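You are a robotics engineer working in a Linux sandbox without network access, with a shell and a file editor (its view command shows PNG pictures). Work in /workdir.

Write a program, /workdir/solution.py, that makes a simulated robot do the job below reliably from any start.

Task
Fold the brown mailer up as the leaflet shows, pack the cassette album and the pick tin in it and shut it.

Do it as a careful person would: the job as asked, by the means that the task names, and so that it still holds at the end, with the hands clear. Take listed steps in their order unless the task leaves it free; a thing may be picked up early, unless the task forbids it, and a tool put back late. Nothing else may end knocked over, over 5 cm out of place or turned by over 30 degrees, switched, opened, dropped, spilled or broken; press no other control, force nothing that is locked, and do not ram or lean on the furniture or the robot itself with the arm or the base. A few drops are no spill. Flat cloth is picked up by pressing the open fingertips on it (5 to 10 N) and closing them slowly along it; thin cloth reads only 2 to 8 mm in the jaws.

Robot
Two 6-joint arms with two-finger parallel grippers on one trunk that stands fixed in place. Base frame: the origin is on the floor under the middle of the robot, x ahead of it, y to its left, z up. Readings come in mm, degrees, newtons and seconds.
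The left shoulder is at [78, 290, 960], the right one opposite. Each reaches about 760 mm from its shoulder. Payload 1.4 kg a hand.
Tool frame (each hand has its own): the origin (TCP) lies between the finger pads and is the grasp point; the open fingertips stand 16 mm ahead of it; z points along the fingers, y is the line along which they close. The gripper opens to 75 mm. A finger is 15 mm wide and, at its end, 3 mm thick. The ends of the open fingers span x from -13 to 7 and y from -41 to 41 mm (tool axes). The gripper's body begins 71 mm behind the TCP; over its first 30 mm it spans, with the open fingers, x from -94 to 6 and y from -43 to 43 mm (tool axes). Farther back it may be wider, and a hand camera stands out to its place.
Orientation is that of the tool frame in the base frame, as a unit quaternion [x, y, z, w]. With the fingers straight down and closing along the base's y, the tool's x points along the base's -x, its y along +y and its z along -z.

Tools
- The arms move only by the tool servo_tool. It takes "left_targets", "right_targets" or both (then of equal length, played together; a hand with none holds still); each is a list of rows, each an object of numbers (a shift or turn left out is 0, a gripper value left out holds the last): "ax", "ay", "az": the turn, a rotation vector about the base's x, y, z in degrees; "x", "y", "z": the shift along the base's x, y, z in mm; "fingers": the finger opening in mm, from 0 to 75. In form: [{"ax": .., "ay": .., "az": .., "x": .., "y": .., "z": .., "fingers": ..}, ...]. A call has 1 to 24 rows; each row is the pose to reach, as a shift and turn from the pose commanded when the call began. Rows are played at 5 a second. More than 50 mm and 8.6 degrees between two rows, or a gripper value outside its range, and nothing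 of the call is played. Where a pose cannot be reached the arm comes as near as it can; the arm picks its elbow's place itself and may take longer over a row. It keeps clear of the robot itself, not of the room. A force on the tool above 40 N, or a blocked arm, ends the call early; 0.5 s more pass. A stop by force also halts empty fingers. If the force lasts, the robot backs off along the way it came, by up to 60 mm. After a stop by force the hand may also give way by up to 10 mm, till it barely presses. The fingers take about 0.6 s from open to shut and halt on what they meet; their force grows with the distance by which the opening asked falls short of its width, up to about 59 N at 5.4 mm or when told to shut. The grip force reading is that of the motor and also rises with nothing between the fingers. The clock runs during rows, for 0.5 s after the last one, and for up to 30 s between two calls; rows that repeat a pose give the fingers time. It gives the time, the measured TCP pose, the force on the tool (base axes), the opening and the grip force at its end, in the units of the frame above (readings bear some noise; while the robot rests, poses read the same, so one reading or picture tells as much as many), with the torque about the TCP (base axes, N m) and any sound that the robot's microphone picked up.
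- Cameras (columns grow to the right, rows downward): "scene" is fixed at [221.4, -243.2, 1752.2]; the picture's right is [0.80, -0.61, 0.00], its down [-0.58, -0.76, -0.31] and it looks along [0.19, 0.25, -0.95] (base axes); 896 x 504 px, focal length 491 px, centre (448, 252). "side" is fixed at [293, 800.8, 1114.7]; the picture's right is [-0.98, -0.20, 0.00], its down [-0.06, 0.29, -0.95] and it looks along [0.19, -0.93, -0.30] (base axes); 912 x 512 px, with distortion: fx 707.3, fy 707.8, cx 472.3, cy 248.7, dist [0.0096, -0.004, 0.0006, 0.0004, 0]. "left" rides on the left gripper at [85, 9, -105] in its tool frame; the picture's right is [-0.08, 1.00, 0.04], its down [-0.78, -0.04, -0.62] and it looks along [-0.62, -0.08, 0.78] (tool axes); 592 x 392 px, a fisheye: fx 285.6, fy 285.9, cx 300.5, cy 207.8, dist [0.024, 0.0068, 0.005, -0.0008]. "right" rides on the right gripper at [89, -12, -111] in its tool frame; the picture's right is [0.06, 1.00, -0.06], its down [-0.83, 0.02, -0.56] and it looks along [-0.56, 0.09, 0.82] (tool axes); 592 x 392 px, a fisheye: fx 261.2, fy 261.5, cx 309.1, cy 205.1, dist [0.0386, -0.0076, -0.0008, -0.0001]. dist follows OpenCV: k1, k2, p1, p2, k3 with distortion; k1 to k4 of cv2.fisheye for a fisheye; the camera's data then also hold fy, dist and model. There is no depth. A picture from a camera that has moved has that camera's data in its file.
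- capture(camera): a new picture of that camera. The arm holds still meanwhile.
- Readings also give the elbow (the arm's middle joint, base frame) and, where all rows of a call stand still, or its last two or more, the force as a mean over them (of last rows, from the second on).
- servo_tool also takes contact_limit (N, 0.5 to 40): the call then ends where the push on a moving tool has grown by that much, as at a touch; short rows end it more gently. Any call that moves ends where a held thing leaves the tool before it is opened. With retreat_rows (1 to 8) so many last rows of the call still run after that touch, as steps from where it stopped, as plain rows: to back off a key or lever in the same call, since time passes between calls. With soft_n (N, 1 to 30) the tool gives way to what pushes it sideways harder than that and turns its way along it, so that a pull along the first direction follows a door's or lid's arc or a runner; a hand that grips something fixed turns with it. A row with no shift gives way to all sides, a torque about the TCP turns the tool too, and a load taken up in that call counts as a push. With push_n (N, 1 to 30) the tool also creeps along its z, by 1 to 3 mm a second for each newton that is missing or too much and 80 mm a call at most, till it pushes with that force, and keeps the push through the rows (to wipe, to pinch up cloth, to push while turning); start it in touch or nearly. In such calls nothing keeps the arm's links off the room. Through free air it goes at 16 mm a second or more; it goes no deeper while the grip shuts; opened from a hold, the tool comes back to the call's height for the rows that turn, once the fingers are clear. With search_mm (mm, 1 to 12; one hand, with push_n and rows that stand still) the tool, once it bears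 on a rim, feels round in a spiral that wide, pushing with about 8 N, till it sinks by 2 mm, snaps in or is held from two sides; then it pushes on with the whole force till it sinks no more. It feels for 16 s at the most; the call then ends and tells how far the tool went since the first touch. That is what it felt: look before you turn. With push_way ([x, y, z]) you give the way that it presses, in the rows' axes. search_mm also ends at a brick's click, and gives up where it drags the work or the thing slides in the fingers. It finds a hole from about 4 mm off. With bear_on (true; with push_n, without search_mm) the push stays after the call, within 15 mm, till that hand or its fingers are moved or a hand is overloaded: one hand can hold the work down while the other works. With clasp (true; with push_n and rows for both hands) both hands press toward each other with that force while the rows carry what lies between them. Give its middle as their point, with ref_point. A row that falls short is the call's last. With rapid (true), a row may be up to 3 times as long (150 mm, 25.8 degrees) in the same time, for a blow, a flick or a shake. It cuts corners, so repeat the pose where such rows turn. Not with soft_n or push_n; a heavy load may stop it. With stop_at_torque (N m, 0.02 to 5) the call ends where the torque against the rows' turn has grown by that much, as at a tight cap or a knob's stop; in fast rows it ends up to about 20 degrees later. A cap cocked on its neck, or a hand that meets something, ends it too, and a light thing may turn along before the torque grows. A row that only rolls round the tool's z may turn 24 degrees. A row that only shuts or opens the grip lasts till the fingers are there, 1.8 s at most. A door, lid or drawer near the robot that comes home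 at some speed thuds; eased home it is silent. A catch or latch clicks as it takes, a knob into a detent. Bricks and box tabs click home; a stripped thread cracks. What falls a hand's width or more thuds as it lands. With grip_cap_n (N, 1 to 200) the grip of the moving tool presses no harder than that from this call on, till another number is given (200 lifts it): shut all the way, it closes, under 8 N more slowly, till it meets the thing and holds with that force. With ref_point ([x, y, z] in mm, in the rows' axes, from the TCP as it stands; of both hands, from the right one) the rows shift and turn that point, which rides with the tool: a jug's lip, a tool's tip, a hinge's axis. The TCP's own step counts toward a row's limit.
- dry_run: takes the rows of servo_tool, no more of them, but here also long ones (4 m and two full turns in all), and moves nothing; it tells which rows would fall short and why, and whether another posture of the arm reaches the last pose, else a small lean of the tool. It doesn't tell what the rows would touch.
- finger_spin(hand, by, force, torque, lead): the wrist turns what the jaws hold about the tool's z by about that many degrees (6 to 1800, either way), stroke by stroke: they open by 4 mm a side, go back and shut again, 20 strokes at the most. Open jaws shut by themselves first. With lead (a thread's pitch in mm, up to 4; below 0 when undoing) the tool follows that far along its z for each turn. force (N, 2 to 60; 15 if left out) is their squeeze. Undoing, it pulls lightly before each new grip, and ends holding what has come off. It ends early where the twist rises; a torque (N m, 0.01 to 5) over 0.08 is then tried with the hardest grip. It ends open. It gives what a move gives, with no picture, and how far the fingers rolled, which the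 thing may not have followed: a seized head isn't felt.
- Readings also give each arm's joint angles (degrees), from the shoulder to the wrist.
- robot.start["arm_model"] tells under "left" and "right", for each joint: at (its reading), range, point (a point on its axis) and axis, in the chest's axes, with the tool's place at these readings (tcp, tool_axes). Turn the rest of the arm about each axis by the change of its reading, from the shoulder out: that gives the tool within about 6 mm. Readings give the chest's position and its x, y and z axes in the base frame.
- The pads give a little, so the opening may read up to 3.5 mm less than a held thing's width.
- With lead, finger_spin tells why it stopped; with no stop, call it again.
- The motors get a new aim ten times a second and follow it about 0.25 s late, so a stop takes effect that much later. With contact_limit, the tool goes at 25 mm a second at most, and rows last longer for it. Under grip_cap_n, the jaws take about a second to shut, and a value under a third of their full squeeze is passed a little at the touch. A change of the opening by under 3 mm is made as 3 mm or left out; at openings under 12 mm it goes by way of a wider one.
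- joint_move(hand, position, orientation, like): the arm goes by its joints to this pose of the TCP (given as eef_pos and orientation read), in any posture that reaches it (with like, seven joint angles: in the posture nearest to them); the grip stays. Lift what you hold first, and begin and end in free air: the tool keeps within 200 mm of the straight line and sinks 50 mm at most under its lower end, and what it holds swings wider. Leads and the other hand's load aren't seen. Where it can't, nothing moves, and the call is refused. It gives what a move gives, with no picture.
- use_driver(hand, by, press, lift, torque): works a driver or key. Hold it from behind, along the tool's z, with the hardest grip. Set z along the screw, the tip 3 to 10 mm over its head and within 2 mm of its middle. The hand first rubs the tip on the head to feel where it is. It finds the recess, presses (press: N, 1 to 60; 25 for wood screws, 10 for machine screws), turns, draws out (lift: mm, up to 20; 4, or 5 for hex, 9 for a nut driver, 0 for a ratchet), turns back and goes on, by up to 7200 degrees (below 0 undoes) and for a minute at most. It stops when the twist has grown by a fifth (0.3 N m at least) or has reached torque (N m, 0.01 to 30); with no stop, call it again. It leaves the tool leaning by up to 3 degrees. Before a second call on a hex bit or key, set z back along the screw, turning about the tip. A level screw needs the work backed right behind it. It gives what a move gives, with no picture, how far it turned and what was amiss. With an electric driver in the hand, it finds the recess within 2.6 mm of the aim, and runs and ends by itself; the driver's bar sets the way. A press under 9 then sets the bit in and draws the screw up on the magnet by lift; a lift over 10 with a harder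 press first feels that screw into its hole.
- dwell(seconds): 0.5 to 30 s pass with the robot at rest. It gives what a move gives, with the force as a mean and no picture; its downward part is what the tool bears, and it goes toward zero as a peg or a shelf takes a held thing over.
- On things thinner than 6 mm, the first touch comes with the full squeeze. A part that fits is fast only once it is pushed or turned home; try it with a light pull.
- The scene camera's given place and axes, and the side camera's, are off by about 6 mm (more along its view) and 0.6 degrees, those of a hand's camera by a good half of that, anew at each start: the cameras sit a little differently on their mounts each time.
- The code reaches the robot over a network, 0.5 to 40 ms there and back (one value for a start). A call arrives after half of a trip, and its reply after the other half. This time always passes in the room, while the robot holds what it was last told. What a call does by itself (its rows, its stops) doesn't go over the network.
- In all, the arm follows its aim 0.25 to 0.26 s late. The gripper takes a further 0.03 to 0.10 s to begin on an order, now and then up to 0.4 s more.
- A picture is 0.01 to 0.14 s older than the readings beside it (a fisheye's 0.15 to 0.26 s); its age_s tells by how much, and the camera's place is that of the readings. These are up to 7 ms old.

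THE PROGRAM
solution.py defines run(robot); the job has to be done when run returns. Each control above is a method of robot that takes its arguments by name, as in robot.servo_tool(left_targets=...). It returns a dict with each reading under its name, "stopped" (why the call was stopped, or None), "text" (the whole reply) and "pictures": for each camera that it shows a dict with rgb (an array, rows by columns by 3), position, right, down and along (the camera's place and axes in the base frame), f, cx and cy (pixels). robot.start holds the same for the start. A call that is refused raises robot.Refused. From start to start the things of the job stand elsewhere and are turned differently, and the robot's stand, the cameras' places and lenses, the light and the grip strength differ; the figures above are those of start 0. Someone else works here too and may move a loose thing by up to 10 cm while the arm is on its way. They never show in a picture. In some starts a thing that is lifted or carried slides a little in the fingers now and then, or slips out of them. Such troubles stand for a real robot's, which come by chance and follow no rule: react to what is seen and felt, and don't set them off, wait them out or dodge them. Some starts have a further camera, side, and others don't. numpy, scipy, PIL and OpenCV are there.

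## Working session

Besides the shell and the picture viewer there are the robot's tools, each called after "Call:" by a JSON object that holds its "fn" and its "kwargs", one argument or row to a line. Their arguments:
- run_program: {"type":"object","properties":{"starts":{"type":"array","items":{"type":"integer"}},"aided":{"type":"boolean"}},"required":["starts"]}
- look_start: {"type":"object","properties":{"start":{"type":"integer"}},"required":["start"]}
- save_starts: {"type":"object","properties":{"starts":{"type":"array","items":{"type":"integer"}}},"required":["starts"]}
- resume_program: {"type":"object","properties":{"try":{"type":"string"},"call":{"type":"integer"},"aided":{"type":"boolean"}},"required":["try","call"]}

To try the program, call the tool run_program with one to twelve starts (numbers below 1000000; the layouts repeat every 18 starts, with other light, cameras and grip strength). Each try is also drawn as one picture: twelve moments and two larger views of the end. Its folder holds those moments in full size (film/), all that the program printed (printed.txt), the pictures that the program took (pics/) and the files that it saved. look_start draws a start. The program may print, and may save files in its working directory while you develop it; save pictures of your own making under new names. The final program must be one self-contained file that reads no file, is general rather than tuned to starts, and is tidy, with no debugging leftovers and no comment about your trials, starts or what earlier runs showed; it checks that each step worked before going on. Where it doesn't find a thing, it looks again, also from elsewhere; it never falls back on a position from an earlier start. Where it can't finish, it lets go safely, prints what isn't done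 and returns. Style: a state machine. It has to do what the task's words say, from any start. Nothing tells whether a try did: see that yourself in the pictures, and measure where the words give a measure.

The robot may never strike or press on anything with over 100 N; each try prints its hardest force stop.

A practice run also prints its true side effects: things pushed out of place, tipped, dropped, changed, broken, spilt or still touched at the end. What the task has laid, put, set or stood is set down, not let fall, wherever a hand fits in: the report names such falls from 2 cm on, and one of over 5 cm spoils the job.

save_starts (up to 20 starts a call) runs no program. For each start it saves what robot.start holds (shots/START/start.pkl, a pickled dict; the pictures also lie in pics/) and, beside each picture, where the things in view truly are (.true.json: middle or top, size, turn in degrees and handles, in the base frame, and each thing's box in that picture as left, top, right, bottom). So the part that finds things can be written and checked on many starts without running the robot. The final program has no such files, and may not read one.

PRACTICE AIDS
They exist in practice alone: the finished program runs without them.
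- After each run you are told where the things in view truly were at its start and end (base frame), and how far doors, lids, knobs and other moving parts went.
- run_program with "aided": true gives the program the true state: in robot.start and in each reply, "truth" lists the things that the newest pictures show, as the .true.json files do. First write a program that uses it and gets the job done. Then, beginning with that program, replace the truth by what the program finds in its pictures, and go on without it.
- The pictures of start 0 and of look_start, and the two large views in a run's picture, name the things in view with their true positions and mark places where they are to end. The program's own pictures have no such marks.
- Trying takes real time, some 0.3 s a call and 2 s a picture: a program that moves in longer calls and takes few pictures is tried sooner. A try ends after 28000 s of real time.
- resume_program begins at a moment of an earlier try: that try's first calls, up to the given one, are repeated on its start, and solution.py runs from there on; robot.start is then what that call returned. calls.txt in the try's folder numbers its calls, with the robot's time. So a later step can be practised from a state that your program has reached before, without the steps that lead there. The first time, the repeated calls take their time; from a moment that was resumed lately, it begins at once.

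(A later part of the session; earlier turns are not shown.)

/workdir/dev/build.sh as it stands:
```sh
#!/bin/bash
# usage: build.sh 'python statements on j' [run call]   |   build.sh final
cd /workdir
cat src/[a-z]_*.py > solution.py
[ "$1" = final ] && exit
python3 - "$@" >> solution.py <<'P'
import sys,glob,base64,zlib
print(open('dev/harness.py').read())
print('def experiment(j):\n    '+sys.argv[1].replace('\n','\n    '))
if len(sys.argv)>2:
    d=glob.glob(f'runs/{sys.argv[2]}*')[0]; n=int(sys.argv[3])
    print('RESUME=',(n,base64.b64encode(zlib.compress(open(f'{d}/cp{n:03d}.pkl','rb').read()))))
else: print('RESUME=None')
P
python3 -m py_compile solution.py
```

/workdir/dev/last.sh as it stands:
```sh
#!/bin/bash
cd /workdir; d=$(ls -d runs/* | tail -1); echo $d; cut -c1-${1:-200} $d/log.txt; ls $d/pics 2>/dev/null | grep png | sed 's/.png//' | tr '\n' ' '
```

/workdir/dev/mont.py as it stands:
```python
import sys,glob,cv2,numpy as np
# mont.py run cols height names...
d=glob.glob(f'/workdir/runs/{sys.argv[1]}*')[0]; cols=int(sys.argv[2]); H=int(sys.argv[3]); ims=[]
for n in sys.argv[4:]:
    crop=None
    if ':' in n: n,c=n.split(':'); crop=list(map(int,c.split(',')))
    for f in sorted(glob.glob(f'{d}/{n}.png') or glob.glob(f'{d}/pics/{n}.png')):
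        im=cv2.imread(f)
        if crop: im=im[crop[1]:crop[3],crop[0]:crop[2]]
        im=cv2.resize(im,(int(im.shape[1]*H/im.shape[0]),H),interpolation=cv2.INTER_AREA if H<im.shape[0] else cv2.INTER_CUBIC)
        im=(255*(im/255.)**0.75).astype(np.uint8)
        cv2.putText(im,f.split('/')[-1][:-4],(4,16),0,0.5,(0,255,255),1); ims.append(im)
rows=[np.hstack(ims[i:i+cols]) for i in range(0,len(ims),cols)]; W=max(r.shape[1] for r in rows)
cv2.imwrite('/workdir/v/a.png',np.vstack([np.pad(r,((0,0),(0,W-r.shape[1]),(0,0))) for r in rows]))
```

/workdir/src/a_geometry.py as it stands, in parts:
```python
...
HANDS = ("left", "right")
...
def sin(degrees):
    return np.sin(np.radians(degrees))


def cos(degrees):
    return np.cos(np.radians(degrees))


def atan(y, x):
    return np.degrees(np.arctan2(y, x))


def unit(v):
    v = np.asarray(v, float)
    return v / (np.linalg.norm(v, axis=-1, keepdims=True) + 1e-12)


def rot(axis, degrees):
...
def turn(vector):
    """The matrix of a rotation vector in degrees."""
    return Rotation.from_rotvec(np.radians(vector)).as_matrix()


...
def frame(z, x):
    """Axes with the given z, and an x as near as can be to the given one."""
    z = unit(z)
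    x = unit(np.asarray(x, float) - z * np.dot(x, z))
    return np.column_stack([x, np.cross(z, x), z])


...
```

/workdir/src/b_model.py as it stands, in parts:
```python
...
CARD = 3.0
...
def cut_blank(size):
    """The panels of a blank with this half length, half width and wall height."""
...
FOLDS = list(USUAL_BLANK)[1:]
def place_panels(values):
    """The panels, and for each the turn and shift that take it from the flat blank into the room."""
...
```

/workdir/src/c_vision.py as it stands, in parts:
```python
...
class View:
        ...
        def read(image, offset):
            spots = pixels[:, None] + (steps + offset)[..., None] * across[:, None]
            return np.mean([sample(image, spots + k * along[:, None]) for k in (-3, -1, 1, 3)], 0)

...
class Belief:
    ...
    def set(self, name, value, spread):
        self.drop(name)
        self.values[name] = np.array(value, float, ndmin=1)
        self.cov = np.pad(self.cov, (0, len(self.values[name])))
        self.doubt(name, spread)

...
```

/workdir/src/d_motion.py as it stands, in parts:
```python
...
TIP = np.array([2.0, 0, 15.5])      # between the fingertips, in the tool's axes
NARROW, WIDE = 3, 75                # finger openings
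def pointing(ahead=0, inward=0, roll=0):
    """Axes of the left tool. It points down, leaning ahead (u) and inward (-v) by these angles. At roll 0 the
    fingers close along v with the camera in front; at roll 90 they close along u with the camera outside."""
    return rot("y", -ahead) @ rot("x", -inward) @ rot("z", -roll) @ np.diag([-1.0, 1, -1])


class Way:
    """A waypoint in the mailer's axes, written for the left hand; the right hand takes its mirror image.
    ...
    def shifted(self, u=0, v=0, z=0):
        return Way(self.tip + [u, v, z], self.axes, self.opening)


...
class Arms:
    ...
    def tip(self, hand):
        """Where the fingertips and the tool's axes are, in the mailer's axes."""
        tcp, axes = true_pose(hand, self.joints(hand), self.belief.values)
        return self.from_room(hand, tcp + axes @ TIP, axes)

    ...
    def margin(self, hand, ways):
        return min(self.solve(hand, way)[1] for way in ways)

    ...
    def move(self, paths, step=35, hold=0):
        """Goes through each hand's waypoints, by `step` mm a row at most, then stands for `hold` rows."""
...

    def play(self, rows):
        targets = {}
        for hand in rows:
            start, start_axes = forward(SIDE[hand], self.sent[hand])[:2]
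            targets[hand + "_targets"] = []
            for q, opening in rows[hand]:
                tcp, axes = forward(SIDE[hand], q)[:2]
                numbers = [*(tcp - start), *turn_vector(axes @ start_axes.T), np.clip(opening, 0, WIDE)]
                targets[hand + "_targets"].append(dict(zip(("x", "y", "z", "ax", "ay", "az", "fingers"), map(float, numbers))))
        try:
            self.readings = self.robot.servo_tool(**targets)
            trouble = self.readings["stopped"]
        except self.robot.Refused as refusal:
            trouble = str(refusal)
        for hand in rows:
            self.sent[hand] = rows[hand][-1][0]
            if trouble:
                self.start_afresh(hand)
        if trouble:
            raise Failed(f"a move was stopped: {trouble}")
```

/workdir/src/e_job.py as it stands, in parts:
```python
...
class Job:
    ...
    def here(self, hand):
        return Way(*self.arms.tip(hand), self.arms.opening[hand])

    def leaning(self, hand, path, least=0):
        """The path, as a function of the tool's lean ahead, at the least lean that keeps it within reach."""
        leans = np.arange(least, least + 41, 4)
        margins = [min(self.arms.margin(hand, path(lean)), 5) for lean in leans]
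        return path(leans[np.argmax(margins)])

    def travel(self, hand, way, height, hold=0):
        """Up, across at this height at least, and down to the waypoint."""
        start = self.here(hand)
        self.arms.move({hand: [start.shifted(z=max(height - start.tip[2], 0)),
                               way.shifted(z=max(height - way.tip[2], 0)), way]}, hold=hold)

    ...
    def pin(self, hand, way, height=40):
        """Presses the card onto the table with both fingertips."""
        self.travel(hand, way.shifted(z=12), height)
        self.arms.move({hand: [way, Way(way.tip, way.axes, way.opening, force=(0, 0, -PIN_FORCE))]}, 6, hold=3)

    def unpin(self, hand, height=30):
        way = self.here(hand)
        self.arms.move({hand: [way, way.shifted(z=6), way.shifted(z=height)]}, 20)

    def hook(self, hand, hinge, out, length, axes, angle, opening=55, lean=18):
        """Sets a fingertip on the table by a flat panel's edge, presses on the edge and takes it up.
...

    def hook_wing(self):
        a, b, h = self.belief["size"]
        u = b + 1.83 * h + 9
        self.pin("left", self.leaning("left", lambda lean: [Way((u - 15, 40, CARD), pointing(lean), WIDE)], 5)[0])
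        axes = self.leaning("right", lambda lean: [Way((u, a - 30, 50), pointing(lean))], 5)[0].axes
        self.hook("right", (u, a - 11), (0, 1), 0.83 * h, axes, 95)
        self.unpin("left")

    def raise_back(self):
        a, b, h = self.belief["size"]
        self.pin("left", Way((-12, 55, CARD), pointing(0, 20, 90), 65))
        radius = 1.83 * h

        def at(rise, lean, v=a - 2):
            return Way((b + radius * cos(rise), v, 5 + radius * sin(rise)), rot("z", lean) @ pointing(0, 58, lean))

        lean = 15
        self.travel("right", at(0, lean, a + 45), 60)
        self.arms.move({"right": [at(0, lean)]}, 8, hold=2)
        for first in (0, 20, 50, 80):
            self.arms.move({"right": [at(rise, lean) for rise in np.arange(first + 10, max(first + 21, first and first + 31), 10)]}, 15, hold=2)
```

View /workdir/start0/pics/000_scene.png

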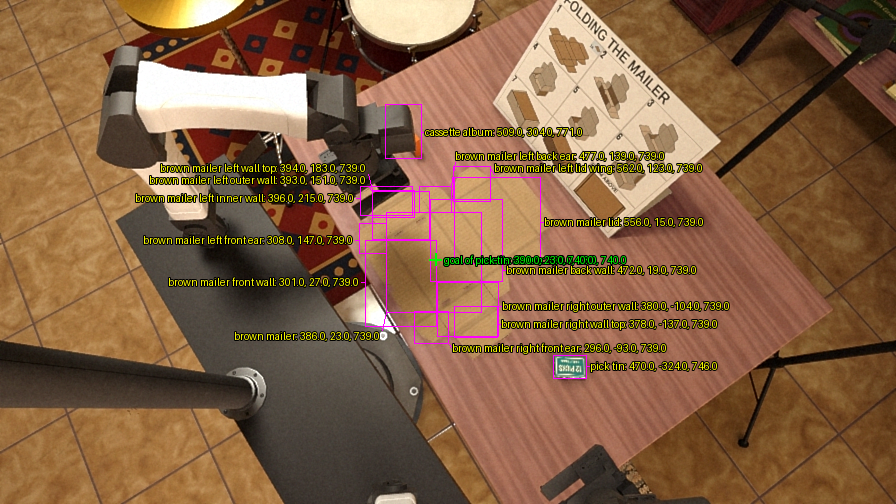

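View /workdir/start0/pics/000_side.png

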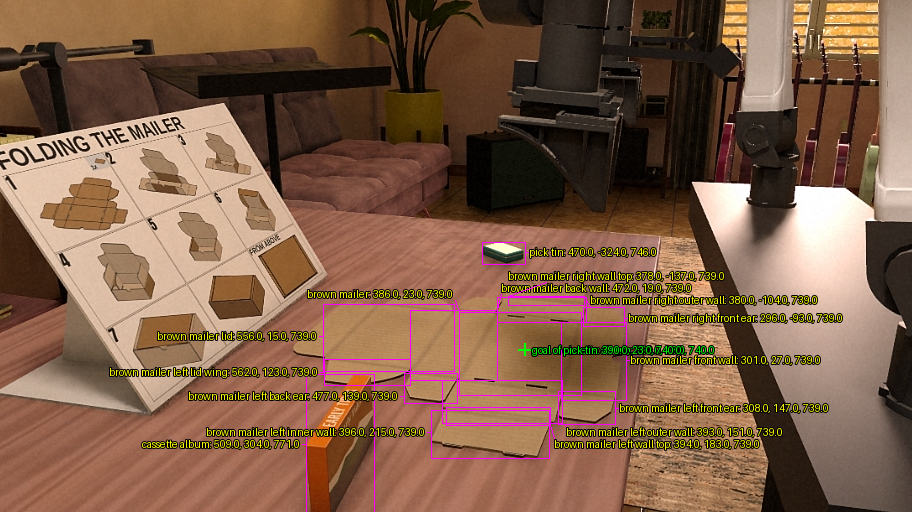

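```bash
cd /workdir && ls runs && cat runs/019*/log.txt | cut -c1-220 && cat runs/017*/log.txt | cut -c1-200 | head -40; python3 -c "
import json
for t in json.load(open('shots/0/pics/000_scene.true.json')) if False else []: pass
"; ls shots/0 shots/0/pics; cat shots/0/pics/*scene.true.json | head -c 3000
```

```text
002_start0
003_start0
004_start0
005_start0
006_start0
007_start0
008_start0
009_start0
010_start0
011_start0
012_start0
013_start0
013_start2
014_start0
014_start2
015_start0
016_start2
017_start0
018_start0
019_start0
18 travel l(158.6 41.9 13.3) e(-0.6 1.9 -1.7) F(-0.1 -0.5 -0.5)  bm=[386,23,739]-93/0 ca=[509,304,771]-88/0 pt=[470,-324,746]140/0
19 pin l(159.7 42.1 -0.1) e(0.4 2.1 -3.1) F(-0.9 -2.2 21.3)  
20 travel r(172.3 114.5 13.2) e(-2.0 1.3 -2.2) F(0.2 -1.0 0.4)  
22 hook r(174.2 105.3 13.3) e(-0.1 -3.1 -2.3) F(2.2 2.2 -1.4)  rlw=8
23 hook r(173.0 64.0 57.0) e(-1.3 6.0 -3.7) F(-2.8 2.7 1.0)  rlw=87
24 hook r(173.0 116.8 38.6) e(-1.3 0.2 -1.9) F(2.4 -1.0 -0.7)  rlw=46
25 unpin l(166.0 42.5 29.4) e(6.3 0.3 -0.4) F(0.6 -0.7 0.1)  bm=[387,23,739]-93/0
26 snap ('right',) 
27 travel l(-14.1 56.3 13.9) e(-2.1 1.3 -1.1) F(-0.1 -0.2 0.6)  
28 pin l(-12.2 56.4 2.8) e(-0.2 1.4 -0.2) F(-4.8 2.2 26.1)  
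29 travel r(163.3 144.5 4.4) e(-2.0 1.3 -0.6) F(-2.6 -0.4 1.0)  
30 raise_back r(164.6 96.5 3.5) e(-0.6 0.3 -1.5) F(-2.5 2.2 0.9)  rlw=51
31 raise_back r(157.9 98.8 36.0) e(-0.8 2.6 -6.1) F(2.5 0.5 -2.7)  B=9 L=3 rlw=64
32 raise_back r(125.7 96.7 83.8) e(-0.8 0.5 -4.4) F(1.7 -0.4 -1.0)  B=0 L=0 rlw=46
33 raise_back r(72.9 96.1 110.7) e(-2.7 -0.1 -1.2) F(1.4 0.0 -0.9)  
34 raise_back r(17.9 96.1 106.2) e(-1.7 -0.1 -0.8) F(1.2 0.1 -0.9)  
38 snap ('side', 'right', 'left', 'scene') 
END bm=[387,23,739]-93/0 ca=[509,304,771]-88/0 pt=[470,-324,746]140/0 rlw=46
1 survey l(-94.6 420.2 190.0) e(0.4 0.2 0.0) F(-0.9 -0.3 -0.4) r(-95.5 419.4 189.8) e(-0.5 -0.6 -0.2) F(1.1 0.8 0.0)  bm=[386,23,739]-93/0 ca=[509,304,771]-88/0 pt=[470,-324,746]140/0
3 calibrate l(-20.4 97.6 159.3) e(-0.4 -2.4 -0.7) F(-1.9 0.9 -0.5) r(-20.8 99.0 159.9) e(-0.8 -1.0 -0.1) F(-1.5 1.1 -0.6)  
5 LOOK ('left', 'right') (384.4 28.3 -2.9)  559 | 
6 calibrate l(8.6 90.6 87.4) e(-1.4 0.6 -2.6) F(-1.0 -0.1 0.5) r(9.5 91.4 87.7) e(-0.5 1.4 -2.3) F(-1.0 0.2 0.3)  
8 LOOK ('left', 'right') (386.7 28.7 -2.9)  520 | 
9 calibrate l(139.1 74.0 70.7) e(-0.9 -1.0 0.7) F(-2.2 1.4 0.4) r(139.7 74.1 70.0) e(-0.3 -0.9 0.0) F(-1.8 1.8 0.5)  
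11 LOOK ('left', 'right') (385.8 28.4 -2.8)  222 | 
12 calibrate l(110.9 111.6 124.4) e(0.9 1.6 -0.6) F(-0.4 -0.0 0.7) r(109.3 111.2 122.5) e(-0.7 1.2 -2.5) F(2.3 -0.3 -0.3)  
14 LOOK ('left', 'right') (385.5 28.1 -2.7)  420 | 
15 calibrate l(21.3 138.8 109.4) e(1.3 -1.2 -0.6) F(0.7 -0.1 -0.5) r(18.6 141.5 109.0) e(-1.4 1.5 -1.0) F(-0.6 0.8 0.5)  
17 LOOK ('left', 'right') (385.2 28.2 -2.7)  302 | 
18 travel l(149.2 36.4 14.2) e(-0.1 1.4 -0.8) F(-0.9 -0.7 0.6)  
19 pin l(149.5 36.9 -0.0) e(0.2 1.9 -3.0) F(-2.2 -1.7 20.9)  
20 travel r(168.8 116.2 13.2) e(-4.5 3.1 -2.0) F(-2.8 1.2 0.8)  
21 hook r(170.4 114.3 2.2) e(-2.9 1.1 -1.0) F(-1.4 0.8 4.2)  
22 hook r(169.6 103.7 3.4) e(-3.7 -5.5 0.2) F(-1.0 6.6 4.0)  
23 hook r(170.7 103.8 9.8) e(-2.6 -4.6 -2.0) F(2.0 3.7 -1.3)  rlw=5
24 hook r(170.9 62.7 49.6) e(-2.4 7.1 -2.6) F(-2.9 4.9 3.0)  bm=[387,23,739]-93/0 rlw=3
   ?? 25 ['right hand out of reach, approached as far as the arm can: row 1 (row 1: the arm would meet the other arm; short by 10.0 mm and 1.0 degrees)']
25 hook r(171.2 63.5 50.2) e(-2.1 -7.1 -13.3) F(-3.3 3.9 0.3)  
   ?? 26 ['left hand out of reach, approached as far as the arm can: row 4 (row 4: the arm would meet the other arm; short by 13.0 mm and 0.0 degrees)']
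26 unpin l(153.8 38.7 16.9) e(4.3 1.5 -13.0) F(2.1 -0.0 -1.5)  
28 snap ('side', 'right') 
END bm=[387,23,739]-93/0 ca=[509,304,771]-88/0 pt=[470,-324,746]140/0 rlw=3
shots/0:
pics
start.pkl

shots/0/pics:
000_left.json
000_left.png
000_left.true.json
000_right.json
000_right.png
000_right.true.json
000_scene.json
000_scene.png
000_scene.true.json
000_side.json
000_side.png
000_side.true.json
{"time_s": 0.0, "things": [{"name": "brown mailer", "centre": [386.0, 23.0, 739.0], "size": [196.0, 113.0, 3.0], "yaw": -93.0, "tilt": 0, "foot_top_z": [737.0, 740.0], "box": [386, 212, 481, 312]}, {"name": "cassette album", "centre": [509.0, 304.0, 771.0], "size": [118.0, 17.0, 68.0], "yaw": -88.0, "tilt": 0, "foot_top_z": [737.0, 805.0], "box": [385, 104, 421, 158]}, {"name": "brown mailer inside", "top": [390.0, 23.0, 740.0], "size": [152.0, 86.0], "yaw": -93.0}, {"name": "pick tin", "centre": [470.0, -324.0, 746.0], "size": [62.0, 41.0, 17.0], "yaw": 140.0, "tilt": 0, "foot_top_z": [737.0, 754.0], "box": [553, 355, 586, 378]}, {"name": "brown mailer left front ear", "centre": [308.0, 147.0, 739.0], "handles": [[313.0, 167.0, 739.0]], "moves": "turns", "axis": [1.0, -0.05, 0.0], "pivot": [305.0, 122.0, 739.0], "now": -0.0, "shut_open": [90.0, 0.0], "box": [359, 223, 386, 253]}, {"name": "brown mailer left outer wall", "centre": [393.0, 151.0, 739.0], "moves": "turns", "axis": [1.0, -0.05, 0.0], "pivot": [391.0, 121.0, 739.0], "now": -0.0, "shut_open": [90.0, 0.0], "box": [372, 191, 429, 239]}, {"name": "brown mailer left wall top", "centre": [394.0, 183.0, 739.0], "moves": "turns", "axis": [1.0, -0.05, 0.0], "pivot": [394.0, 180.0, 739.0], "now": 0.0, "shut_open": [90.0, 0.0], "box": [372, 190, 414, 217]}, {"name": "brown mailer front wall", "centre": [301.0, 27.0, 739.0], "moves":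 "turns", "axis": [0.05, 1.0, 0.0], "pivot": [330.0, 26.0, 739.0], "now": 0.0, "shut_open": [90.0, 0.0], "box": [365, 240, 436, 326]}, {"name": "brown mailer left inner wall", "centre": [396.0, 215.0, 739.0], "handles": [[397.0, 236.0, 739.0]], "moves": "turns", "axis": [1.0, -0.05, 0.0], "pivot": [395.0, 186.0, 739.0], "now": 0.0, "shut_open": [90.0, 0.0], "box": [360, 186, 412, 215]}, {"name": "brown mailer left back ear", "centre": [477.0, 139.0, 739.0], "handles": [[474.0, 159.0, 739.0]], "moves": "turns", "axis": [1.0, -0.05, 0.0], "pivot": [477.0, 114.0, 739.0], "now": 0.0, "shut_open": [90.0, 0.0], "box": [419, 186, 451, 212]}, {"name": "brown mailer back wall", "centre": [472.0, 19.0, 739.0], "moves": "turns", "axis": [-0.05, -1.0, 0.0], "pivot": [443.0, 20.0, 739.0], "now": -0.0, "shut_open": [90.0, 0.0], "box": [430, 199, 502, 281]}, {"name": "brown mailer right front ear", "centre": [296.0, -93.0, 739.0], "handles": [[299.0, -113.0, 739.0]], "moves": "turns", "axis": [-1.0, 0.05, 0.0], "pivot": [295.0, -67.0, 739.0], "now": -0.0, "shut_open": [90.0, 0.0], "box": [414, 311, 448, 343]}, {"name": "brown mailer right outer wall", "centre": [380.0, -104.0, 739.0], "moves": "turns", "axis": [-1.0, 0.05, 0.0], "pivot": [382.0, -75.0, 739.0], "now": -0.0, "shut_open": [90.0, 0.0], "box": [437, 282, 498, 336]}, {"name": "brown mailer left lid wing", "centre": [562.0, 123.0, 739.0], "handles": [[575.0, 142.0, 739.0]], "moves": "turns", "axis": [1.0, -0.05, 0.0], "pivot": [559.0, 102.0, 739.0], "now": 0.0, "shut_open": [90.0, 0.0], "box": [453, 166, 490, 201]}, {"nam
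```

```bash
cd /workdir && python3 - <<'P'
import re
s=open('src/d_motion.py').read()
s=s.replace('''    def play(self, rows):''','''    def grip(self, hand, opening):
        self.opening[hand] = opening
        self.play({hand: [(self.sent[hand], opening)] * 3})
        return self.readings[hand + "_finger_gap"]

    def play(self, rows):''')
open('src/d_motion.py','w').write(s)
s=open('src/e_job.py').read()
s=s[:s.index('    def raise_back')]
s=s.replace('''    def leaning(self''','''    def on(self, name, point, angles, axes=np.eye(3)):
        """A point of the flat blank and axes that ride on its panel, with the creases folded by these angles."""
        panels, point = cut_blank(self.belief["size"]), np.array(point, float)
        for angle in angles[::-1]:
            panel = panels[name]
            fold = turn(panel.axis * angle)
            point, axes, name = panel.pivot + fold @ (point - panel.pivot), fold @ axes, panel.parent
        return point, axes

    def leaning(self''')
s+='''    def wing_grip(self, angles, ahead, depth=22, opening=0):
        a, b, h = self.belief["size"]
        point = (b + 1.83 * h + 9, a - 11 + 0.83 * h - depth, CARD / 2)
        return Way(*self.on("left wing", point, angles, pointing(0, 90) @ pointing().T @ pointing(ahead)), opening)
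'''
open('src/e_job.py','w').write(s)
P
dev/build.sh 'A=j.arms
g=lambda B,L,w,**k: j.wing_grip((B,L,w),0,**k)
log([round(A.margin("right",[g(B,L,w)])) for B,L,w in((0,0,45),(0,0,70),(40,0,70),(90,-40,70),(160,-110,70),(90,0,30),(130,-20,10))])
j.travel("right",g(0,0,45,depth=-8,opening=30),40)
A.move({"right":[g(0,0,45,opening=30)]},10,hold=2)
log(A.grip("right",0),A.readings["right_grip_force"])
A.move({"right":[g(0,0,70),g(20,0,70)]},10,hold=2)
A.move({"right":[g(40,0,70),g(60,-10,70)]},10,hold=2)
A.move({"right":[g(80,-30,70)]},10,hold=2)
A.move({"right":[g(100,-50,70)]},10,hold=2)
snap("side")
A.move({"right":[g(115,-65,70),g(130,-80,70)]},10,hold=2)
snap("side")' 019 28
```

```text
(no output)
```

Call:
{"fn": "resume_program", "kwargs": {
  "try": "019_start0",
  "call": 28,
  "aided": true
}}

```text
start 0: the program ran to its end; ended at 75 s after 10 calls; force stops 0; side effects: order is still touched; order right dust is still touched; picture: runs/020_start0/film.png
truly, at the start (base frame, mm): brown mailer middle [386.0, 23.0, 739.0], turned -93.0 degrees; cassette album middle [509.0, 304.0, 771.0], turned -88.0 degrees; brown mailer inside top [390.0, 23.0, 740.0], turned -93.0 degrees; pick tin middle [470.0, -324.0, 746.0], turned 140.0 degrees; brown mailer left front ear middle [308.0, 147.0, 739.0], turned to -0.0 degrees (shut 90.0, open 0.0); brown mailer left outer wall middle [393.0, 151.0, 739.0], turned to -0.0 degrees (shut 90.0, open 0.0); brown mailer left wall top middle [394.0, 183.0, 739.0], turned to 0.0 degrees (shut 90.0, open 0.0); brown mailer front wall middle [301.0, 27.0, 739.0], turned to 0.0 degrees (shut 90.0, open 0.0); brown mailer left inner wall middle [396.0, 215.0, 739.0], turned to 0.0 degrees (shut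 90.0, open 0.0); brown mailer left back ear middle [477.0, 139.0, 739.0], turned to 0.0 degrees (shut 90.0, open 0.0); brown mailer back wall middle [472.0, 19.0, 739.0], turned to -0.0 degrees (shut 90.0, open 0.0); brown mailer right front ear middle [296.0, -93.0, 739.0], turned to -0.0 degrees (shut 90.0, open 0.0); brown mailer right outer wall middle [380.0, -104.0, 739.0], turned to -0.0 degrees (shut 90.0, open 0.0); brown mailer left lid wing middle [562.0, 123.0, 739.0], turned to 0.0 degrees (shut 90.0, open 0.0); brown mailer lid middle [556.0, 15.0, 739.0], turned to -0.0 degrees (shut 90.0, open 0.0); brown mailer right wall top middle [378.0, -137.0, 739.0], turned to 0.0 degrees (shut 90.0, open 0.0)
truly, at the end (base frame, mm): brown mailer middle [373.0, 24.0, 739.0], turned -101.0 degrees; cassette album middle [509.0, 304.0, 771.0], turned -88.0 degrees; brown mailer inside top [377.0, 24.0, 741.0], turned -101.0 degrees; pick tin middle [470.0, -324.0, 746.0], turned 140.0 degrees; brown mailer right lid wing middle [445.0, -86.0, 852.0], turned to 67.7 degrees (shut 90.0, open 0.0); brown mailer left outer wall middle [398.0, 150.0, 739.0], turned to 0.9 degrees (shut 90.0, open 0.0); brown mailer back wall middle [439.0, 12.0, 767.0], turned to 69.4 degrees (shut 90.0, open 0.0); brown mailer front wall middle [290.0, 41.0, 739.0], turned to 0.0 degrees (shut 90.0, open 0.0); brown mailer left back ear middle [461.0, 130.0, 765.0], turned to 0.1 degrees (shut 90.0, open 0.0); brown mailer left front ear middle [314.0, 159.0, 740.0], turned to 1.4 degrees (shut 90.0, open 0.0); brown mailer right back ear middle [415.0, -106.0, 766.0], turned to 0.0 degrees (shut 90.0, open 0.0); brown mailer left wall top middle [404.0, 182.0, 740.0], turned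 to -0.0 degrees (shut 90.0, open 0.0); brown mailer lid middle [479.0, 4.0, 840.0], turned to -13.1 degrees (shut 90.0, open 0.0); brown mailer tuck flap middle [523.0, -4.0, 906.0], turned to 0.0 degrees (shut 90.0, open 0.0); brown mailer left inner wall middle [410.0, 213.0, 740.0], turned to -0.0 degrees (shut 90.0, open 0.0); brown mailer right outer wall middle [349.0, -101.0, 740.0], turned to 0.0 degrees (shut 90.0, open 0.0)
truly, parts that move: brown mailer left front ear turns from 90 (shut) to 0 (open) degrees: -0 at the start, -0 to 1.9 on the way, 1.4 at the end; brown mailer left outer wall turns from 90 (shut) to 0 (open) degrees: -0 at the start, -0 to 2.1 on the way, 0.9 at the end; brown mailer left wall top turns from 90 (shut) to 0 (open) degrees: 0 at the start, 0 to 0 on the way, -0 at the end; brown mailer front wall turns from 90 (shut) to 0 (open) degrees: 0 at the start, 0 to 0 on the way, 0 at the end; brown mailer left inner wall turns from 90 (shut) to 0 (open) degrees: 0 at the start, 0 to 0 on the way, -0 at the end; brown mailer left back ear turns from 90 (shut) to 0 (open) degrees: 0 at the start, 0 to 0.1 on the way, 0.1 at the end; brown mailer back wall turns from 90 (shut) to 0 (open) degrees: -0 at the start, -0 to 69.4 on the way, 69.4 at the end; brown mailer right front ear turns from 90 (shut) to 0 (open) degrees: -0 at the start, -0 to -0 on the way, -0 at the end
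```

```bash
cd /workdir && dev/last.sh; python3 dev/mont.py 020 2 400 '*side:250,0,912,512'
```

```text
runs/020_start0
[12, -16, 66, 45, 30, -17, -38]
29 travel r(175.4 128.8 41.9) e(1.1 1.1 -0.1) F(0.2 0.1 0.5)  bm=[387,23,739]-93/0 ca=[509,304,771]-88/0 pt=[470,-324,746]140/0 rlw=46
30 experiment r(173.9 105.3 22.2) e(-0.4 -1.2 1.5) F(-3.0 0.3 0.8)  
2.0 58.9
32 experiment r(160.7 96.0 63.6) e(2.3 -0.6 -2.2) F(3.6 -1.6 -2.7) M-16  bm=[386,23,739]-93/0 B=14 L=6 rlw=70
33 experiment r(105.5 98.5 113.3) e(1.2 1.9 -0.6) F(4.3 -2.1 -5.0)  bm=[385,23,739]-94/0 B=53 L=-3
34 experiment r(91.0 100.6 121.6) e(5.7 4.1 0.8) F(5.6 -1.1 -6.0)  bm=[381,22,741]-96/1 lfe=1 low=1 B=60 L=-9 rlw=68
35 experiment r(76.9 102.1 126.7) e(11.9 5.5 5.9) F(6.6 -0.5 -5.0)  bm=[377,22,743]-98/2 lfe=2 low=2 B=65 L=-12 rlw=67
36 snap ('side',) 
37 experiment r(57.8 104.9 122.3) e(20.1 8.3 14.3) F(7.1 1.6 -2.9)  bm=[373,24,739]-101/0 lfe=1 low=1 B=69 L=-13 rlw=68
38 snap ('side',) 
END bm=[373,24,739]-101/0 ca=[509,304,771]-88/0 pt=[470,-324,746]140/0 lfe=1 low=1 B=69 L=-13 rlw=68
049_side 051_side 
```

```bash
cd /workdir && python3 - <<'P'
import cv2,numpy as np,glob
a=cv2.imread('shots/0/pics/000_side.png')[0:240,470:680]
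a=cv2.resize(a,None,fx=2.5,fy=2.5,interpolation=cv2.INTER_CUBIC)
b=cv2.imread('runs/020_start0/pics/049_side.png')[0:480,300:800]
b=cv2.resize(b,None,fx=1.25,fy=1.25,interpolation=cv2.INTER_CUBIC)
im=np.hstack([a,b]); cv2.imwrite('v/a.png',(255*(im/255.)**0.55).astype(np.uint8))
P
```

```text
(no output)
```

View /workdir/v/a.png

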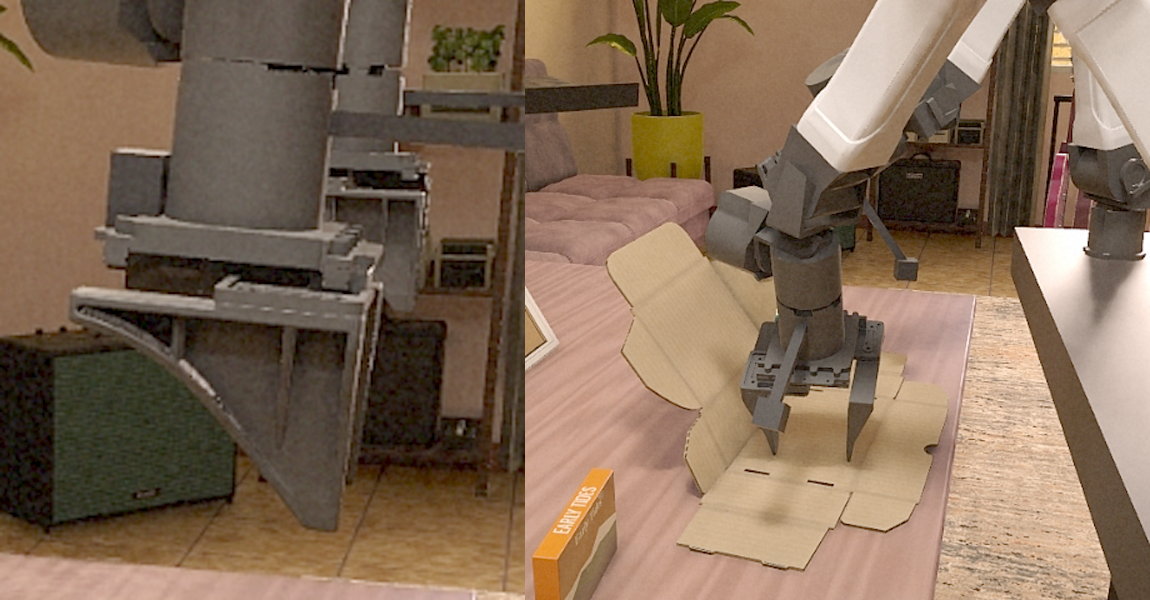

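```bash
cd /workdir && cat > dev/clr.py <<'P'
"""offline clearance tool: from dev.clr import *"""
import glob,json,pickle,copy,sys
exec(''.join(open(f).read() for f in sorted(glob.glob('/workdir/src/[a-z]_*.py'))))
np.set_printoptions(precision=1,suppress=True,linewidth=200)
class Fake:
    class Refused(Exception): pass
    start=pickle.load(open('/workdir/shots/0/start.pkl','rb'))
def job(place=(375,0,0),size=(96,59,57.5),table=740):
    j=Job(Fake()); B=j.belief; B.set('place',place,0); B.set('size',size,0); B.set('table',table,0)
    for h in HANDS: B.values[h+' joints'][:]=0
    return j
def truth(n):
    T={}
    for f in glob.glob(f'/workdir/shots/{n}/pics/*.true.json'):
        for t in json.load(open(f))['things']: T[t['name'].replace('brown mailer ','')]=t
    return T
_C={}
def cloud(op):
    op=round(op)
    if op in _C: return _C[op]
    P=[];S=[]
    for s in (0,4,8,13,19,26,34,43,52,61,70,78):
        w=np.interp(s,[0,10,50,65,78],[4,13,45,62,94]); t=np.interp(s,[0,30,80],[3,6,12])
        for x in np.linspace(-w,6.5,2+int(w/10)):
            for y in(-op/2-t,-op/2,op/2,op/2+t): P.append((x,y,15.5-s)); S.append(s)
    for x in np.linspace(-94,10,10):
        for y in np.linspace(-45,45,9):
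            for z in(-70,-85,-101):
                if z==-70 or abs(y)>44 or x in(-94,10): P.append((x,y,z)); S.append(100)
    for z in np.arange(-200,-100,14):
        for t in range(0,360,30): P.append((-44+31*cos(t),31*sin(t),z)); S.append(150)
    for x in(75,102):
        for y in(-22,0,22):
            for z in(-95,-125): P.append((x,y,z)); S.append(200)
    for x in range(-10,101,12): P.append((x,0,-135)); S.append(200)
    _C[op]=np.array(P,float),np.array(S); return _C[op]
def pts(way):
    P,S=cloud(way.opening); return way.tip+(P-TIP)@way.axes.T,S
AB={'F':'front','B':'back','L':'lid','T':'tuck',**{''.join(w[0] for w in n.split()):n for n in FOLDS if ' ' in n}}
def state(j,**k):
    v={n:0.0 for n in FOLDS}; v.update({AB[a]:b for a,b in k.items()}); v.update(place=np.zeros(3),table=0,size=j.belief['size']); return place_panels(v)
def dist(P,st):
    out={'table':P[:,2]}
    for n,p in st[0].items():
        A,o=st[1][n]; q=(P-o)@A; sides=unit(np.roll(p.outline,-1,0)-p.outline); d=q[:,None,:2]-p.outline
        c=d[...,0]*sides[:,1]-d[...,1]*sides[:,0]; m=p.outline.mean(0)-p.outline[0]
        c=c*-np.sign(m[0]*sides[0,1]-m[1]*sides[0,0]); e=c.max(1); z=np.abs(q[:,2]-1.5)-1.5
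        out[n]=np.hypot(np.maximum(e,0),np.maximum(z,0))
    return out
def clear(way,st,skip=10):
    """(clearance, panel, part); near the tip less room is asked for. Left-hand frame."""
    P,S=pts(way); k=S>skip; D=dist(P[k],st); best=(99,'',0)
    for n,d in D.items():
        d=d*np.maximum(1,45/S[k]); i=d.argmin()
        if d[i]<best[0]: best=(round(d[i]),n,int(S[k][i]))
    return best
def apart(wl,wr):
    from scipy.spatial import cKDTree
    return round(cKDTree(pts(wl)[0]).query(pts(wr)[0]*[1,-1,1])[0].min())
def low(way,v0=195):
    P=pts(way)[0]; P=P[P[:,1]>v0]; return round(P[:,2].min()) if len(P) else 999
def xrange_(j,ways,hand='left',y=0,yaw=0,m=2):
    p=j.belief.values['place'].copy(); ok=[]
    for x in range(280,501,10):
        j.belief.values['place'][:]=(x,y,yaw)
        if j.arms.margin(hand,ways)>=m: ok.append(x)
    j.belief.values['place'][:]=p; return (ok[0],ok[-1]) if ok else None
P
python3 - <<'P'
from dev.clr import *
for n in range(18):
    T=truth(n); m=T['brown mailer']; yaw=m['yaw']+90; R=rot('z',yaw)
    f=lambda k:(np.round(((np.array(T[k]['centre'])-m['centre'])@R)[:2]).astype(int).tolist(),int((T[k]['yaw']-yaw)%180)) if k in T else None
    print(n,[int(c) for c in m['centre'][:2]],int(yaw),[int(c) for c in m['size'][:2]],f('cassette album'),[int(c) for c in T['cassette album']['size']] if 'cassette album' in T else '',f('pick tin'))
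P
```

```text
0 [386, 23] -3 [196, 113] ([108, 287], 95) [118, 17, 68] ([102, -342], 143)
1 [449, -113] 0 [182, 117] ([122, 319], 91) [111, 17, 68] ([164, -337], 38)
2 [336, 31] 7 [194, 118] ([138, 287], 96) [104, 17, 67] ([111, -317], 93)
3 [350, 1] 4 [201, 111] ([82, 312], 84) [107, 18, 67] ([90, -327], 125)
4 [359, -17] -17 [204, 114] ([33, 324], 95) [102, 16, 74] ([260, -323], 166)
5 [297, -27] -13 [195, 129] ([61, 310], 108) [116, 18, 69] ([157, -415], 145)
6 [357, 89] -3 [177, 126] ([135, 308], 97) [110, 18, 67] ([105, -356], 156)
7 [359, -78] 10 [201, 112] ([115, 296], 81) [113, 18, 66] ([42, -372], 99)
8 [403, 60] -12 [200, 112] ([8, 308], 127) [106, 17, 67] ([239, -263], 94)
9 [417, -45] 1 [198, 114] ([40, 316], 97) [101, 17, 74] ([85, -341], 146)
10 [448, 128] -1 [200, 107] ([36, 307], 107) [111, 17, 66] ([152, -364], 86)
11 [304, 9] 27 [187, 111] ([214, 250], 62) [115, 16, 67] ([-7, -355], 29)
12 [365, -18] 27 [187, 120] ([186, 248], 35) [117, 17, 75] ([-48, -366], 131)
13 [437, 77] 1 [205, 111] ([62, 299], 100) [109, 17, 69] ([77, -338], 11)
14 [300, -60] 4 [206, 119] ([105, 298], 73) [106, 16, 73] ([18, -366], 63)
15 [395, 54] 4 [192, 119] ([77, 289], 99) [101, 16, 65] ([105, -410], 14)
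16 [332, -42] -4 [197, 123] ([92, 304], 94) [101, 18, 75] ([25, -402], 79)
17 [342, -113] 1 [188, 122] ([99, 301], 93) [106, 17, 72] ([41, -374], 73)
```

```bash
cd /workdir && python3 - <<'P'
from dev.clr import *
j=job(); a,b,h=j.belief['size']
for lam in(-10,0,10,20):
  print('lam',lam,[(w,xrange_(j,[j.wing_grip((B,0,w),lam,depth=d) for B,d in((0,-8),(0,22),(15,22),(30,22))])) for w in(35,45,60)])
  for B in(60,90,105,120):
    print('  ',B,[(w,xrange_(j,[j.wing_grip((B,-5,w),lam)])) for w in(10,20,35,50)])
for B in (90,105,120):
  print(B,[(u,v,l,clear(Way((u,v,3),pointing(ah,l,90),op),state(j,B=B,L=-5))) for u,v,l,op,ah in((-12,55,20,65,0),(-28,85,36,50,0),(-60,70,30,65,0))])
P
```

```text
lam -10 [(35, (280, 320)), (45, (280, 330)), (60, (280, 320))]
   60 [(10, (280, 470)), (20, (280, 500)), (35, (280, 500)), (50, (280, 500))]
   90 [(10, (280, 500)), (20, (280, 500)), (35, (280, 500)), (50, (310, 500))]
   105 [(10, (280, 500)), (20, (360, 500)), (35, (460, 500)), (50, None)]
   120 [(10, (380, 500)), (20, None), (35, None), (50, None)]
lam 0 [(35, (280, 370)), (45, (280, 370)), (60, (280, 370))]
   60 [(10, (280, 500)), (20, (280, 500)), (35, (280, 500)), (50, (280, 500))]
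   90 [(10, (360, 500)), (20, (390, 500)), (35, (440, 500)), (50, (460, 500))]
   105 [(10, (500, 500)), (20, None), (35, None), (50, None)]
   120 [(10, None), (20, None), (35, None), (50, None)]
lam 10 [(35, (280, 430)), (45, (280, 420)), (60, (280, 410))]
   60 [(10, (410, 500)), (20, (320, 500)), (35, (280, 500)), (50, (280, 500))]
   90 [(10, None), (20, None), (35, None), (50, None)]
   105 [(10, None), (20, None), (35, None), (50, None)]
   120 [(10, None), (20, None), (35, None), (50, None)]
lam 20 [(35, (280, 480)), (45, (280, 470)), (60, (280, 460))]
   60 [(10, None), (20, (470, 500)), (35, (410, 500)), (50, (370, 500))]
   90 [(10, None), (20, None), (35, None), (50, None)]
   105 [(10, None), (20, None), (35, None), (50, None)]
   120 [(10, None), (20, None), (35, None), (50, None)]
90 [(-12, 55, 20, (26, 'left wing', 100)), (-28, 85, 36, (27, 'base', 13)), (-60, 70, 30, (31, 'base', 13))]
105 [(-12, 55, 20, (0, 'lid', 100)), (-28, 85, 36, (9, 'lid', 100)), (-60, 70, 30, (31, 'base', 13))]
120 [(-12, 55, 20, (0, 'lid', 43)), (-28, 85, 36, (0, 'lid', 70)), (-60, 70, 30, (0, 'lid', 100))]
```

```bash
cd /workdir && python3 - <<'P'
s=open('src/e_job.py').read()
s=s[:s.index('    def hook_wing')]
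s+='''    def hook_wing(self):
        a, b, h = self.belief["size"]
        u = b + 1.83 * h + 9
        self.pin("left", self.leaning("left", lambda lean: [Way((u - 15, 40, CARD), pointing(lean), WIDE)], 5)[0])
        axes = self.leaning("right", lambda lean: [Way((u, a - 30, 50), pointing(lean))], 5)[0].axes
        self.hook("right", (u, a - 11), (0, 1), 0.83 * h, axes, 80)
        self.unpin("left")

    def lift_lid(self):
        a, b, h = self.belief["size"]

        def grip(wall, lean, depth=22, opening=0):
            point = (b + 1.83 * h + 5, a - 11 + 0.83 * h - depth, CARD / 2)
            return Way(*self.on("left wing", point, (wall, 0, 40), rot("x", -90) @ pointing(lean)), opening)

        self.pin("left", Way((-12, 55, CARD), pointing(0, 20, 90), 65))
        ways = self.leaning("right", lambda lean: [grip(0, lean, -8, 28), grip(0, lean, 22, 28)]
                            + [grip(wall, lean) for wall in (10, 20, 30)], -8)
        lean = atan(ways[0].axes[0, 2], -ways[0].axes[0, 0])
        self.travel("right", ways[0], 50)
        self.arms.move({"right": ways[1:2]}, 10, hold=2)
        self.arms.grip("right", 0)
        rise = [grip(wall, lean) for wall in range(35, 86, 5)]
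        rise = [way for k, way in enumerate(rise) if self.arms.margin("right", rise[:k + 1]) > 2]
        self.arms.move({"right": ways[2:] + rise}, 15, hold=12)
        self.arms.move({"right": rise[::-1] + ways[-1:]}, 15)
        self.unpin("left", 60)
        self.drag("right", ways[-1], [385, -35, 5])
        self.arms.grip("right", 30)
        self.arms.move({"right": [grip(30, lean, -20, 30)]}, 15, hold=3)

    def drag(self, hand, way, place):
        self.belief.set("place", place, [6, 4, 2])
        self.arms.move({hand: [way]}, 8, hold=2)

    def fold_back(self):
        a, b, h = self.belief["size"]

        def behind(wall, clear=5):
            axes = rot("z", np.interp(wall, (30, 90, 120), (10, -6, 0))) @ pointing(0, np.interp(wall, (90, 150), (60, 40)))
            if wall >= 90:
                return Way(self.on("back", (b + h + 4, a - 29, -clear), [wall])[0], axes)
            return Way(self.on("back", (b + h + 14, a - 11, -clear), [wall])[0] + 21 * axes[:, 2], axes)

        self.pin("left", Way((-b + 4, a - 20, CARD), pointing(0, 34, 90), 65))
        under = behind(25)
        under.tip[2] = 8
        self.travel("right", under.shifted(v=70), 30)
        self.arms.move({"right": [under]}, 12, hold=2)
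        self.arms.move({"right": [behind(wall) for wall in range(30, 61, 10)]}, 15, hold=2)
        self.arms.move({"right": [behind(wall) for wall in range(70, 91, 10)]}, 15, hold=2)
        self.arms.move({"right": [behind(wall) for wall in (100, 110, 118)]}, 15, hold=2)
        way = self.here("left")
        self.arms.move({"left": [way, way.shifted(z=6), way.shifted(v=40, z=20), way.shifted(v=85, z=80)]}, 20)
        self.arms.move({"right": [behind(wall) for wall in (130, 140, 150, 155)]}, 15, hold=15)
        self.arms.move({"right": [behind(wall) for wall in range(140, 69, -10)]}, 15, hold=2)
        self.arms.move({"right": [behind(70).shifted(v=80, z=40)]}, 15, hold=10)
'''
open('src/e_job.py','w').write(s)
P
dev/build.sh 'j.hook_wing(); j.lift_lid(); snap("side","scene","left","right"); j.fold_back(); snap("side","scene","left","right")' 017 17
```

```text
(no output)
```

Call:
{"fn": "resume_program", "kwargs": {
  "try": "017_start0",
  "call": 17,
  "aided": true
}}

```text
start 0: the program ran to its end; ended at 106 s after 39 calls; force stops 0; side effects: none; picture: runs/021_start0/film.png
truly, at the start (base frame, mm): brown mailer middle [386.0, 23.0, 739.0], turned -93.0 degrees; cassette album middle [509.0, 304.0, 771.0], turned -88.0 degrees; brown mailer inside top [390.0, 23.0, 740.0], turned -93.0 degrees; pick tin middle [470.0, -324.0, 746.0], turned 140.0 degrees; brown mailer left front ear middle [308.0, 147.0, 739.0], turned to -0.0 degrees (shut 90.0, open 0.0); brown mailer left outer wall middle [393.0, 151.0, 739.0], turned to -0.0 degrees (shut 90.0, open 0.0); brown mailer left wall top middle [394.0, 183.0, 739.0], turned to 0.0 degrees (shut 90.0, open 0.0); brown mailer front wall middle [301.0, 27.0, 739.0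], turned to 0.0 degrees (shut 90.0, open 0.0); brown mailer left inner wall middle [396.0, 215.0, 739.0], turned to 0.0 degrees (shut 90.0, open 0.0); brown mailer left back ear middle [477.0, 139.0, 739.0], turned to 0.0 degrees (shut 90.0, open 0.0); brown mailer back wall middle [472.0, 19.0, 739.0], turned to -0.0 degrees (shut 90.0, open 0.0); brown mailer right front ear middle [296.0, -93.0, 739.0], turned to -0.0 degrees (shut 90.0, open 0.0); brown mailer right outer wall middle [380.0, -104.0, 739.0], turned to -0.0 degrees (shut 90.0, open 0.0); brown mailer left lid wing middle [562.0, 123.0, 739.0], turned to 0.0 degrees (shut 90.0, open 0.0); brown mailer lid middle [556.0, 15.0, 739.0], turned to -0.0 degrees (shut 90.0, open 0.0); brown mailer right wall top middle [378.0, -137.0, 739.0], turned to 0.0 degrees (shut 90.0, open 0.0)
truly, at the end (base frame, mm): brown mailer middle [389.0, 22.0, 739.0], turned -93.0 degrees; cassette album middle [509.0, 304.0, 771.0], turned -88.0 degrees; brown mailer inside top [393.0, 22.0, 741.0], turned -93.0 degrees; pick tin middle [470.0, -324.0, 746.0], turned 140.0 degrees; brown mailer left front ear middle [310.0, 146.0, 739.0], turned to 0.0 degrees (shut 90.0, open 0.0); brown mailer left outer wall middle [395.0, 150.0, 739.0], turned to 0.0 degrees (shut 90.0, open 0.0); brown mailer left wall top middle [396.0, 182.0, 739.0], turned to -0.0 degrees (shut 90.0, open 0.0); brown mailer front wall middle [304.0, 26.0, 739.0], turned to 0.0 degrees (shut 90.0, open 0.0); brown mailer right back ear middle [468.0, -102.0, 739.0], turned to 0.0 degrees (shut 90.0, open 0.0); brown mailer left inner wall middle [398.0, 214.0, 739.0], turned to -0.0 degrees (shut 90.0, open 0.0); brown mailer right inner wall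 middle [380.0, -170.0, 739.0], turned to -0.0 degrees (shut 90.0, open 0.0); brown mailer right lid wing middle [555.0, -94.0, 743.0], turned to 9.5 degrees (shut 90.0, open 0.0); brown mailer right wall top middle [382.0, -138.0, 739.0], turned to -0.0 degrees (shut 90.0, open 0.0); brown mailer right outer wall middle [383.0, -105.0, 739.0], turned to 0.0 degrees (shut 90.0, open 0.0); brown mailer left back ear middle [479.0, 138.0, 739.0], turned to 0.1 degrees (shut 90.0, open 0.0); brown mailer back wall middle [475.0, 18.0, 739.0], turned to -0.0 degrees (shut 90.0, open 0.0)
truly, parts that move: brown mailer left front ear turns from 90 (shut) to 0 (open) degrees: -0 at the start, -0 to -0 on the way, 0 at the end; brown mailer left outer wall turns from 90 (shut) to 0 (open) degrees: -0 at the start, -0 to -0 on the way, 0 at the end; brown mailer left wall top turns from 90 (shut) to 0 (open) degrees: 0 at the start, 0 to 0 on the way, -0 at the end; brown mailer front wall turns from 90 (shut) to 0 (open) degrees: 0 at the start, 0 to 0 on the way, 0 at the end; brown mailer left inner wall turns from 90 (shut) to 0 (open) degrees: 0 at the start, 0 to 0 on the way, -0 at the end; brown mailer left back ear turns from 90 (shut) to 0 (open) degrees: 0 at the start, 0 to 0.1 on the way, 0.1 at the end; brown mailer back wall turns from 90 (shut) to 0 (open) degrees: -0 at the start, -0 to -0 on the way, -0 at the end; brown mailer right front ear turns from 90 (shut) to 0 (open) degrees: -0 at the start, -0 to -0 on the way, 0 at the end
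```

```bash
cd /workdir && dev/last.sh; python3 dev/mont.py 021 2 400 '*side:250,0,912,512'
```

```text
runs/021_start0
18 travel l(158.1 41.6 14.0) e(-1.2 1.6 -1.0) F(-0.6 -0.0 -0.6)  bm=[386,23,739]-93/0 ca=[509,304,771]-88/0 pt=[470,-324,746]140/0
19 pin l(159.2 42.2 -0.6) e(-0.1 2.2 -3.6) F(-1.0 -2.4 21.4)  
20 travel r(172.9 113.8 14.5) e(-1.4 0.6 -0.8) F(-1.3 0.7 0.8)  
22 hook r(174.8 105.3 13.4) e(0.5 -3.1 -2.3) F(2.8 3.3 -0.3)  bm=[387,23,739]-93/0 rlw=8
23 hook r(173.0 70.7 58.7) e(-1.3 -0.1 -1.5) F(-2.1 0.9 0.4)  rlw=9
24 hook r(172.6 116.5 39.5) e(-1.7 -0.2 -1.1) F(2.4 -1.1 -0.9)  
25 unpin l(165.8 42.9 29.7) e(6.5 0.5 0.3) F(-0.7 -0.2 -1.6)  
26 travel l(-14.4 56.0 14.0) e(-2.4 1.0 -1.0) F(-0.4 0.6 0.5)  
27 pin l(-11.5 56.1 2.6) e(0.5 1.1 -0.4) F(-4.3 2.2 26.3)  
28 travel r(171.3 132.7 36.5) e(1.0 1.6 -1.8) F(-3.9 -0.3 -0.1)  
29 lift_lid r(169.9 107.3 20.0) e(-0.4 -0.7 1.0) F(-3.4 0.8 1.0)  
32 lift_lid r(67.0 108.2 112.1) e(-2.2 0.1 -3.6) F(0.3 0.1 0.5)  
33 lift_lid r(153.8 108.6 75.9) e(7.5 0.5 2.4) F(-1.7 -1.3 0.8)  
34 unpin l(-4.3 53.3 63.3) e(7.1 -3.1 0.9) F(0.1 0.1 -1.0)  
35 drag r(147.8 108.9 74.5) e(1.5 0.8 1.0) F(-2.0 -0.1 0.6)  
37 lift_lid r(131.5 141.4 94.6) e(-1.3 1.2 -2.2) F(1.6 0.0 -0.8)  
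41 snap ('side', 'scene', 'left', 'right') 
42 travel l(-55.8 80.6 11.9) e(-3.1 2.4 -3.1) F(-1.7 0.3 1.1)  
43 pin l(-55.2 81.0 0.6) e(-2.6 2.8 -2.4) F(-5.6 6.8 28.5)  bm=[388,23,739]-93/0
44 travel r(129.9 140.5 7.2) e(0.9 1.2 -0.8) F(-0.5 -0.2 -0.1)  bm=[388,22,739]-93/0
45 fold_back r(122.3 69.6 5.6) e(-6.8 0.3 -2.4) F(0.9 2.1 -1.1)  bm=[388,23,739]-93/0
46 fold_back r(100.6 68.8 52.0) e(1.0 -0.3 0.7) F(1.6 0.4 -1.1)  rlw=10
47 fold_back r(64.3 68.0 66.2) e(1.1 -1.2 1.3) F(0.7 0.0 -0.7)  bm=[388,22,739]-93/0
48 fold_back r(30.6 68.4 59.4) e(-2.1 -0.8 -1.1) F(1.7 0.1 -1.2)  
49 fold_back l(-46.5 162.8 81.5) e(8.2 -3.0 0.9) F(0.2 -1.2 -0.4)  bm=[389,22,739]-93/0
50 fold_back r(0.6 68.5 33.1) e(-1.4 -0.7 -1.0) F(0.5 0.2 0.2)  
51 fold_back r(87.0 70.2 56.8) e(-0.7 1.2 -0.9) F(-1.9 -0.1 1.0)  
52 fold_back r(88.1 150.0 98.7) e(0.4 1.0 1.0) F(-1.8 -0.8 0.6)  
56 snap ('side', 'scene', 'left', 'right') 
END bm=[389,22,739]-93/0 ca=[509,304,771]-88/0 pt=[470,-324,746]140/0 rlw=10
023_right 052_side 053_scene 054_left 055_right 071_side 072_scene 073_left 074_right 
```

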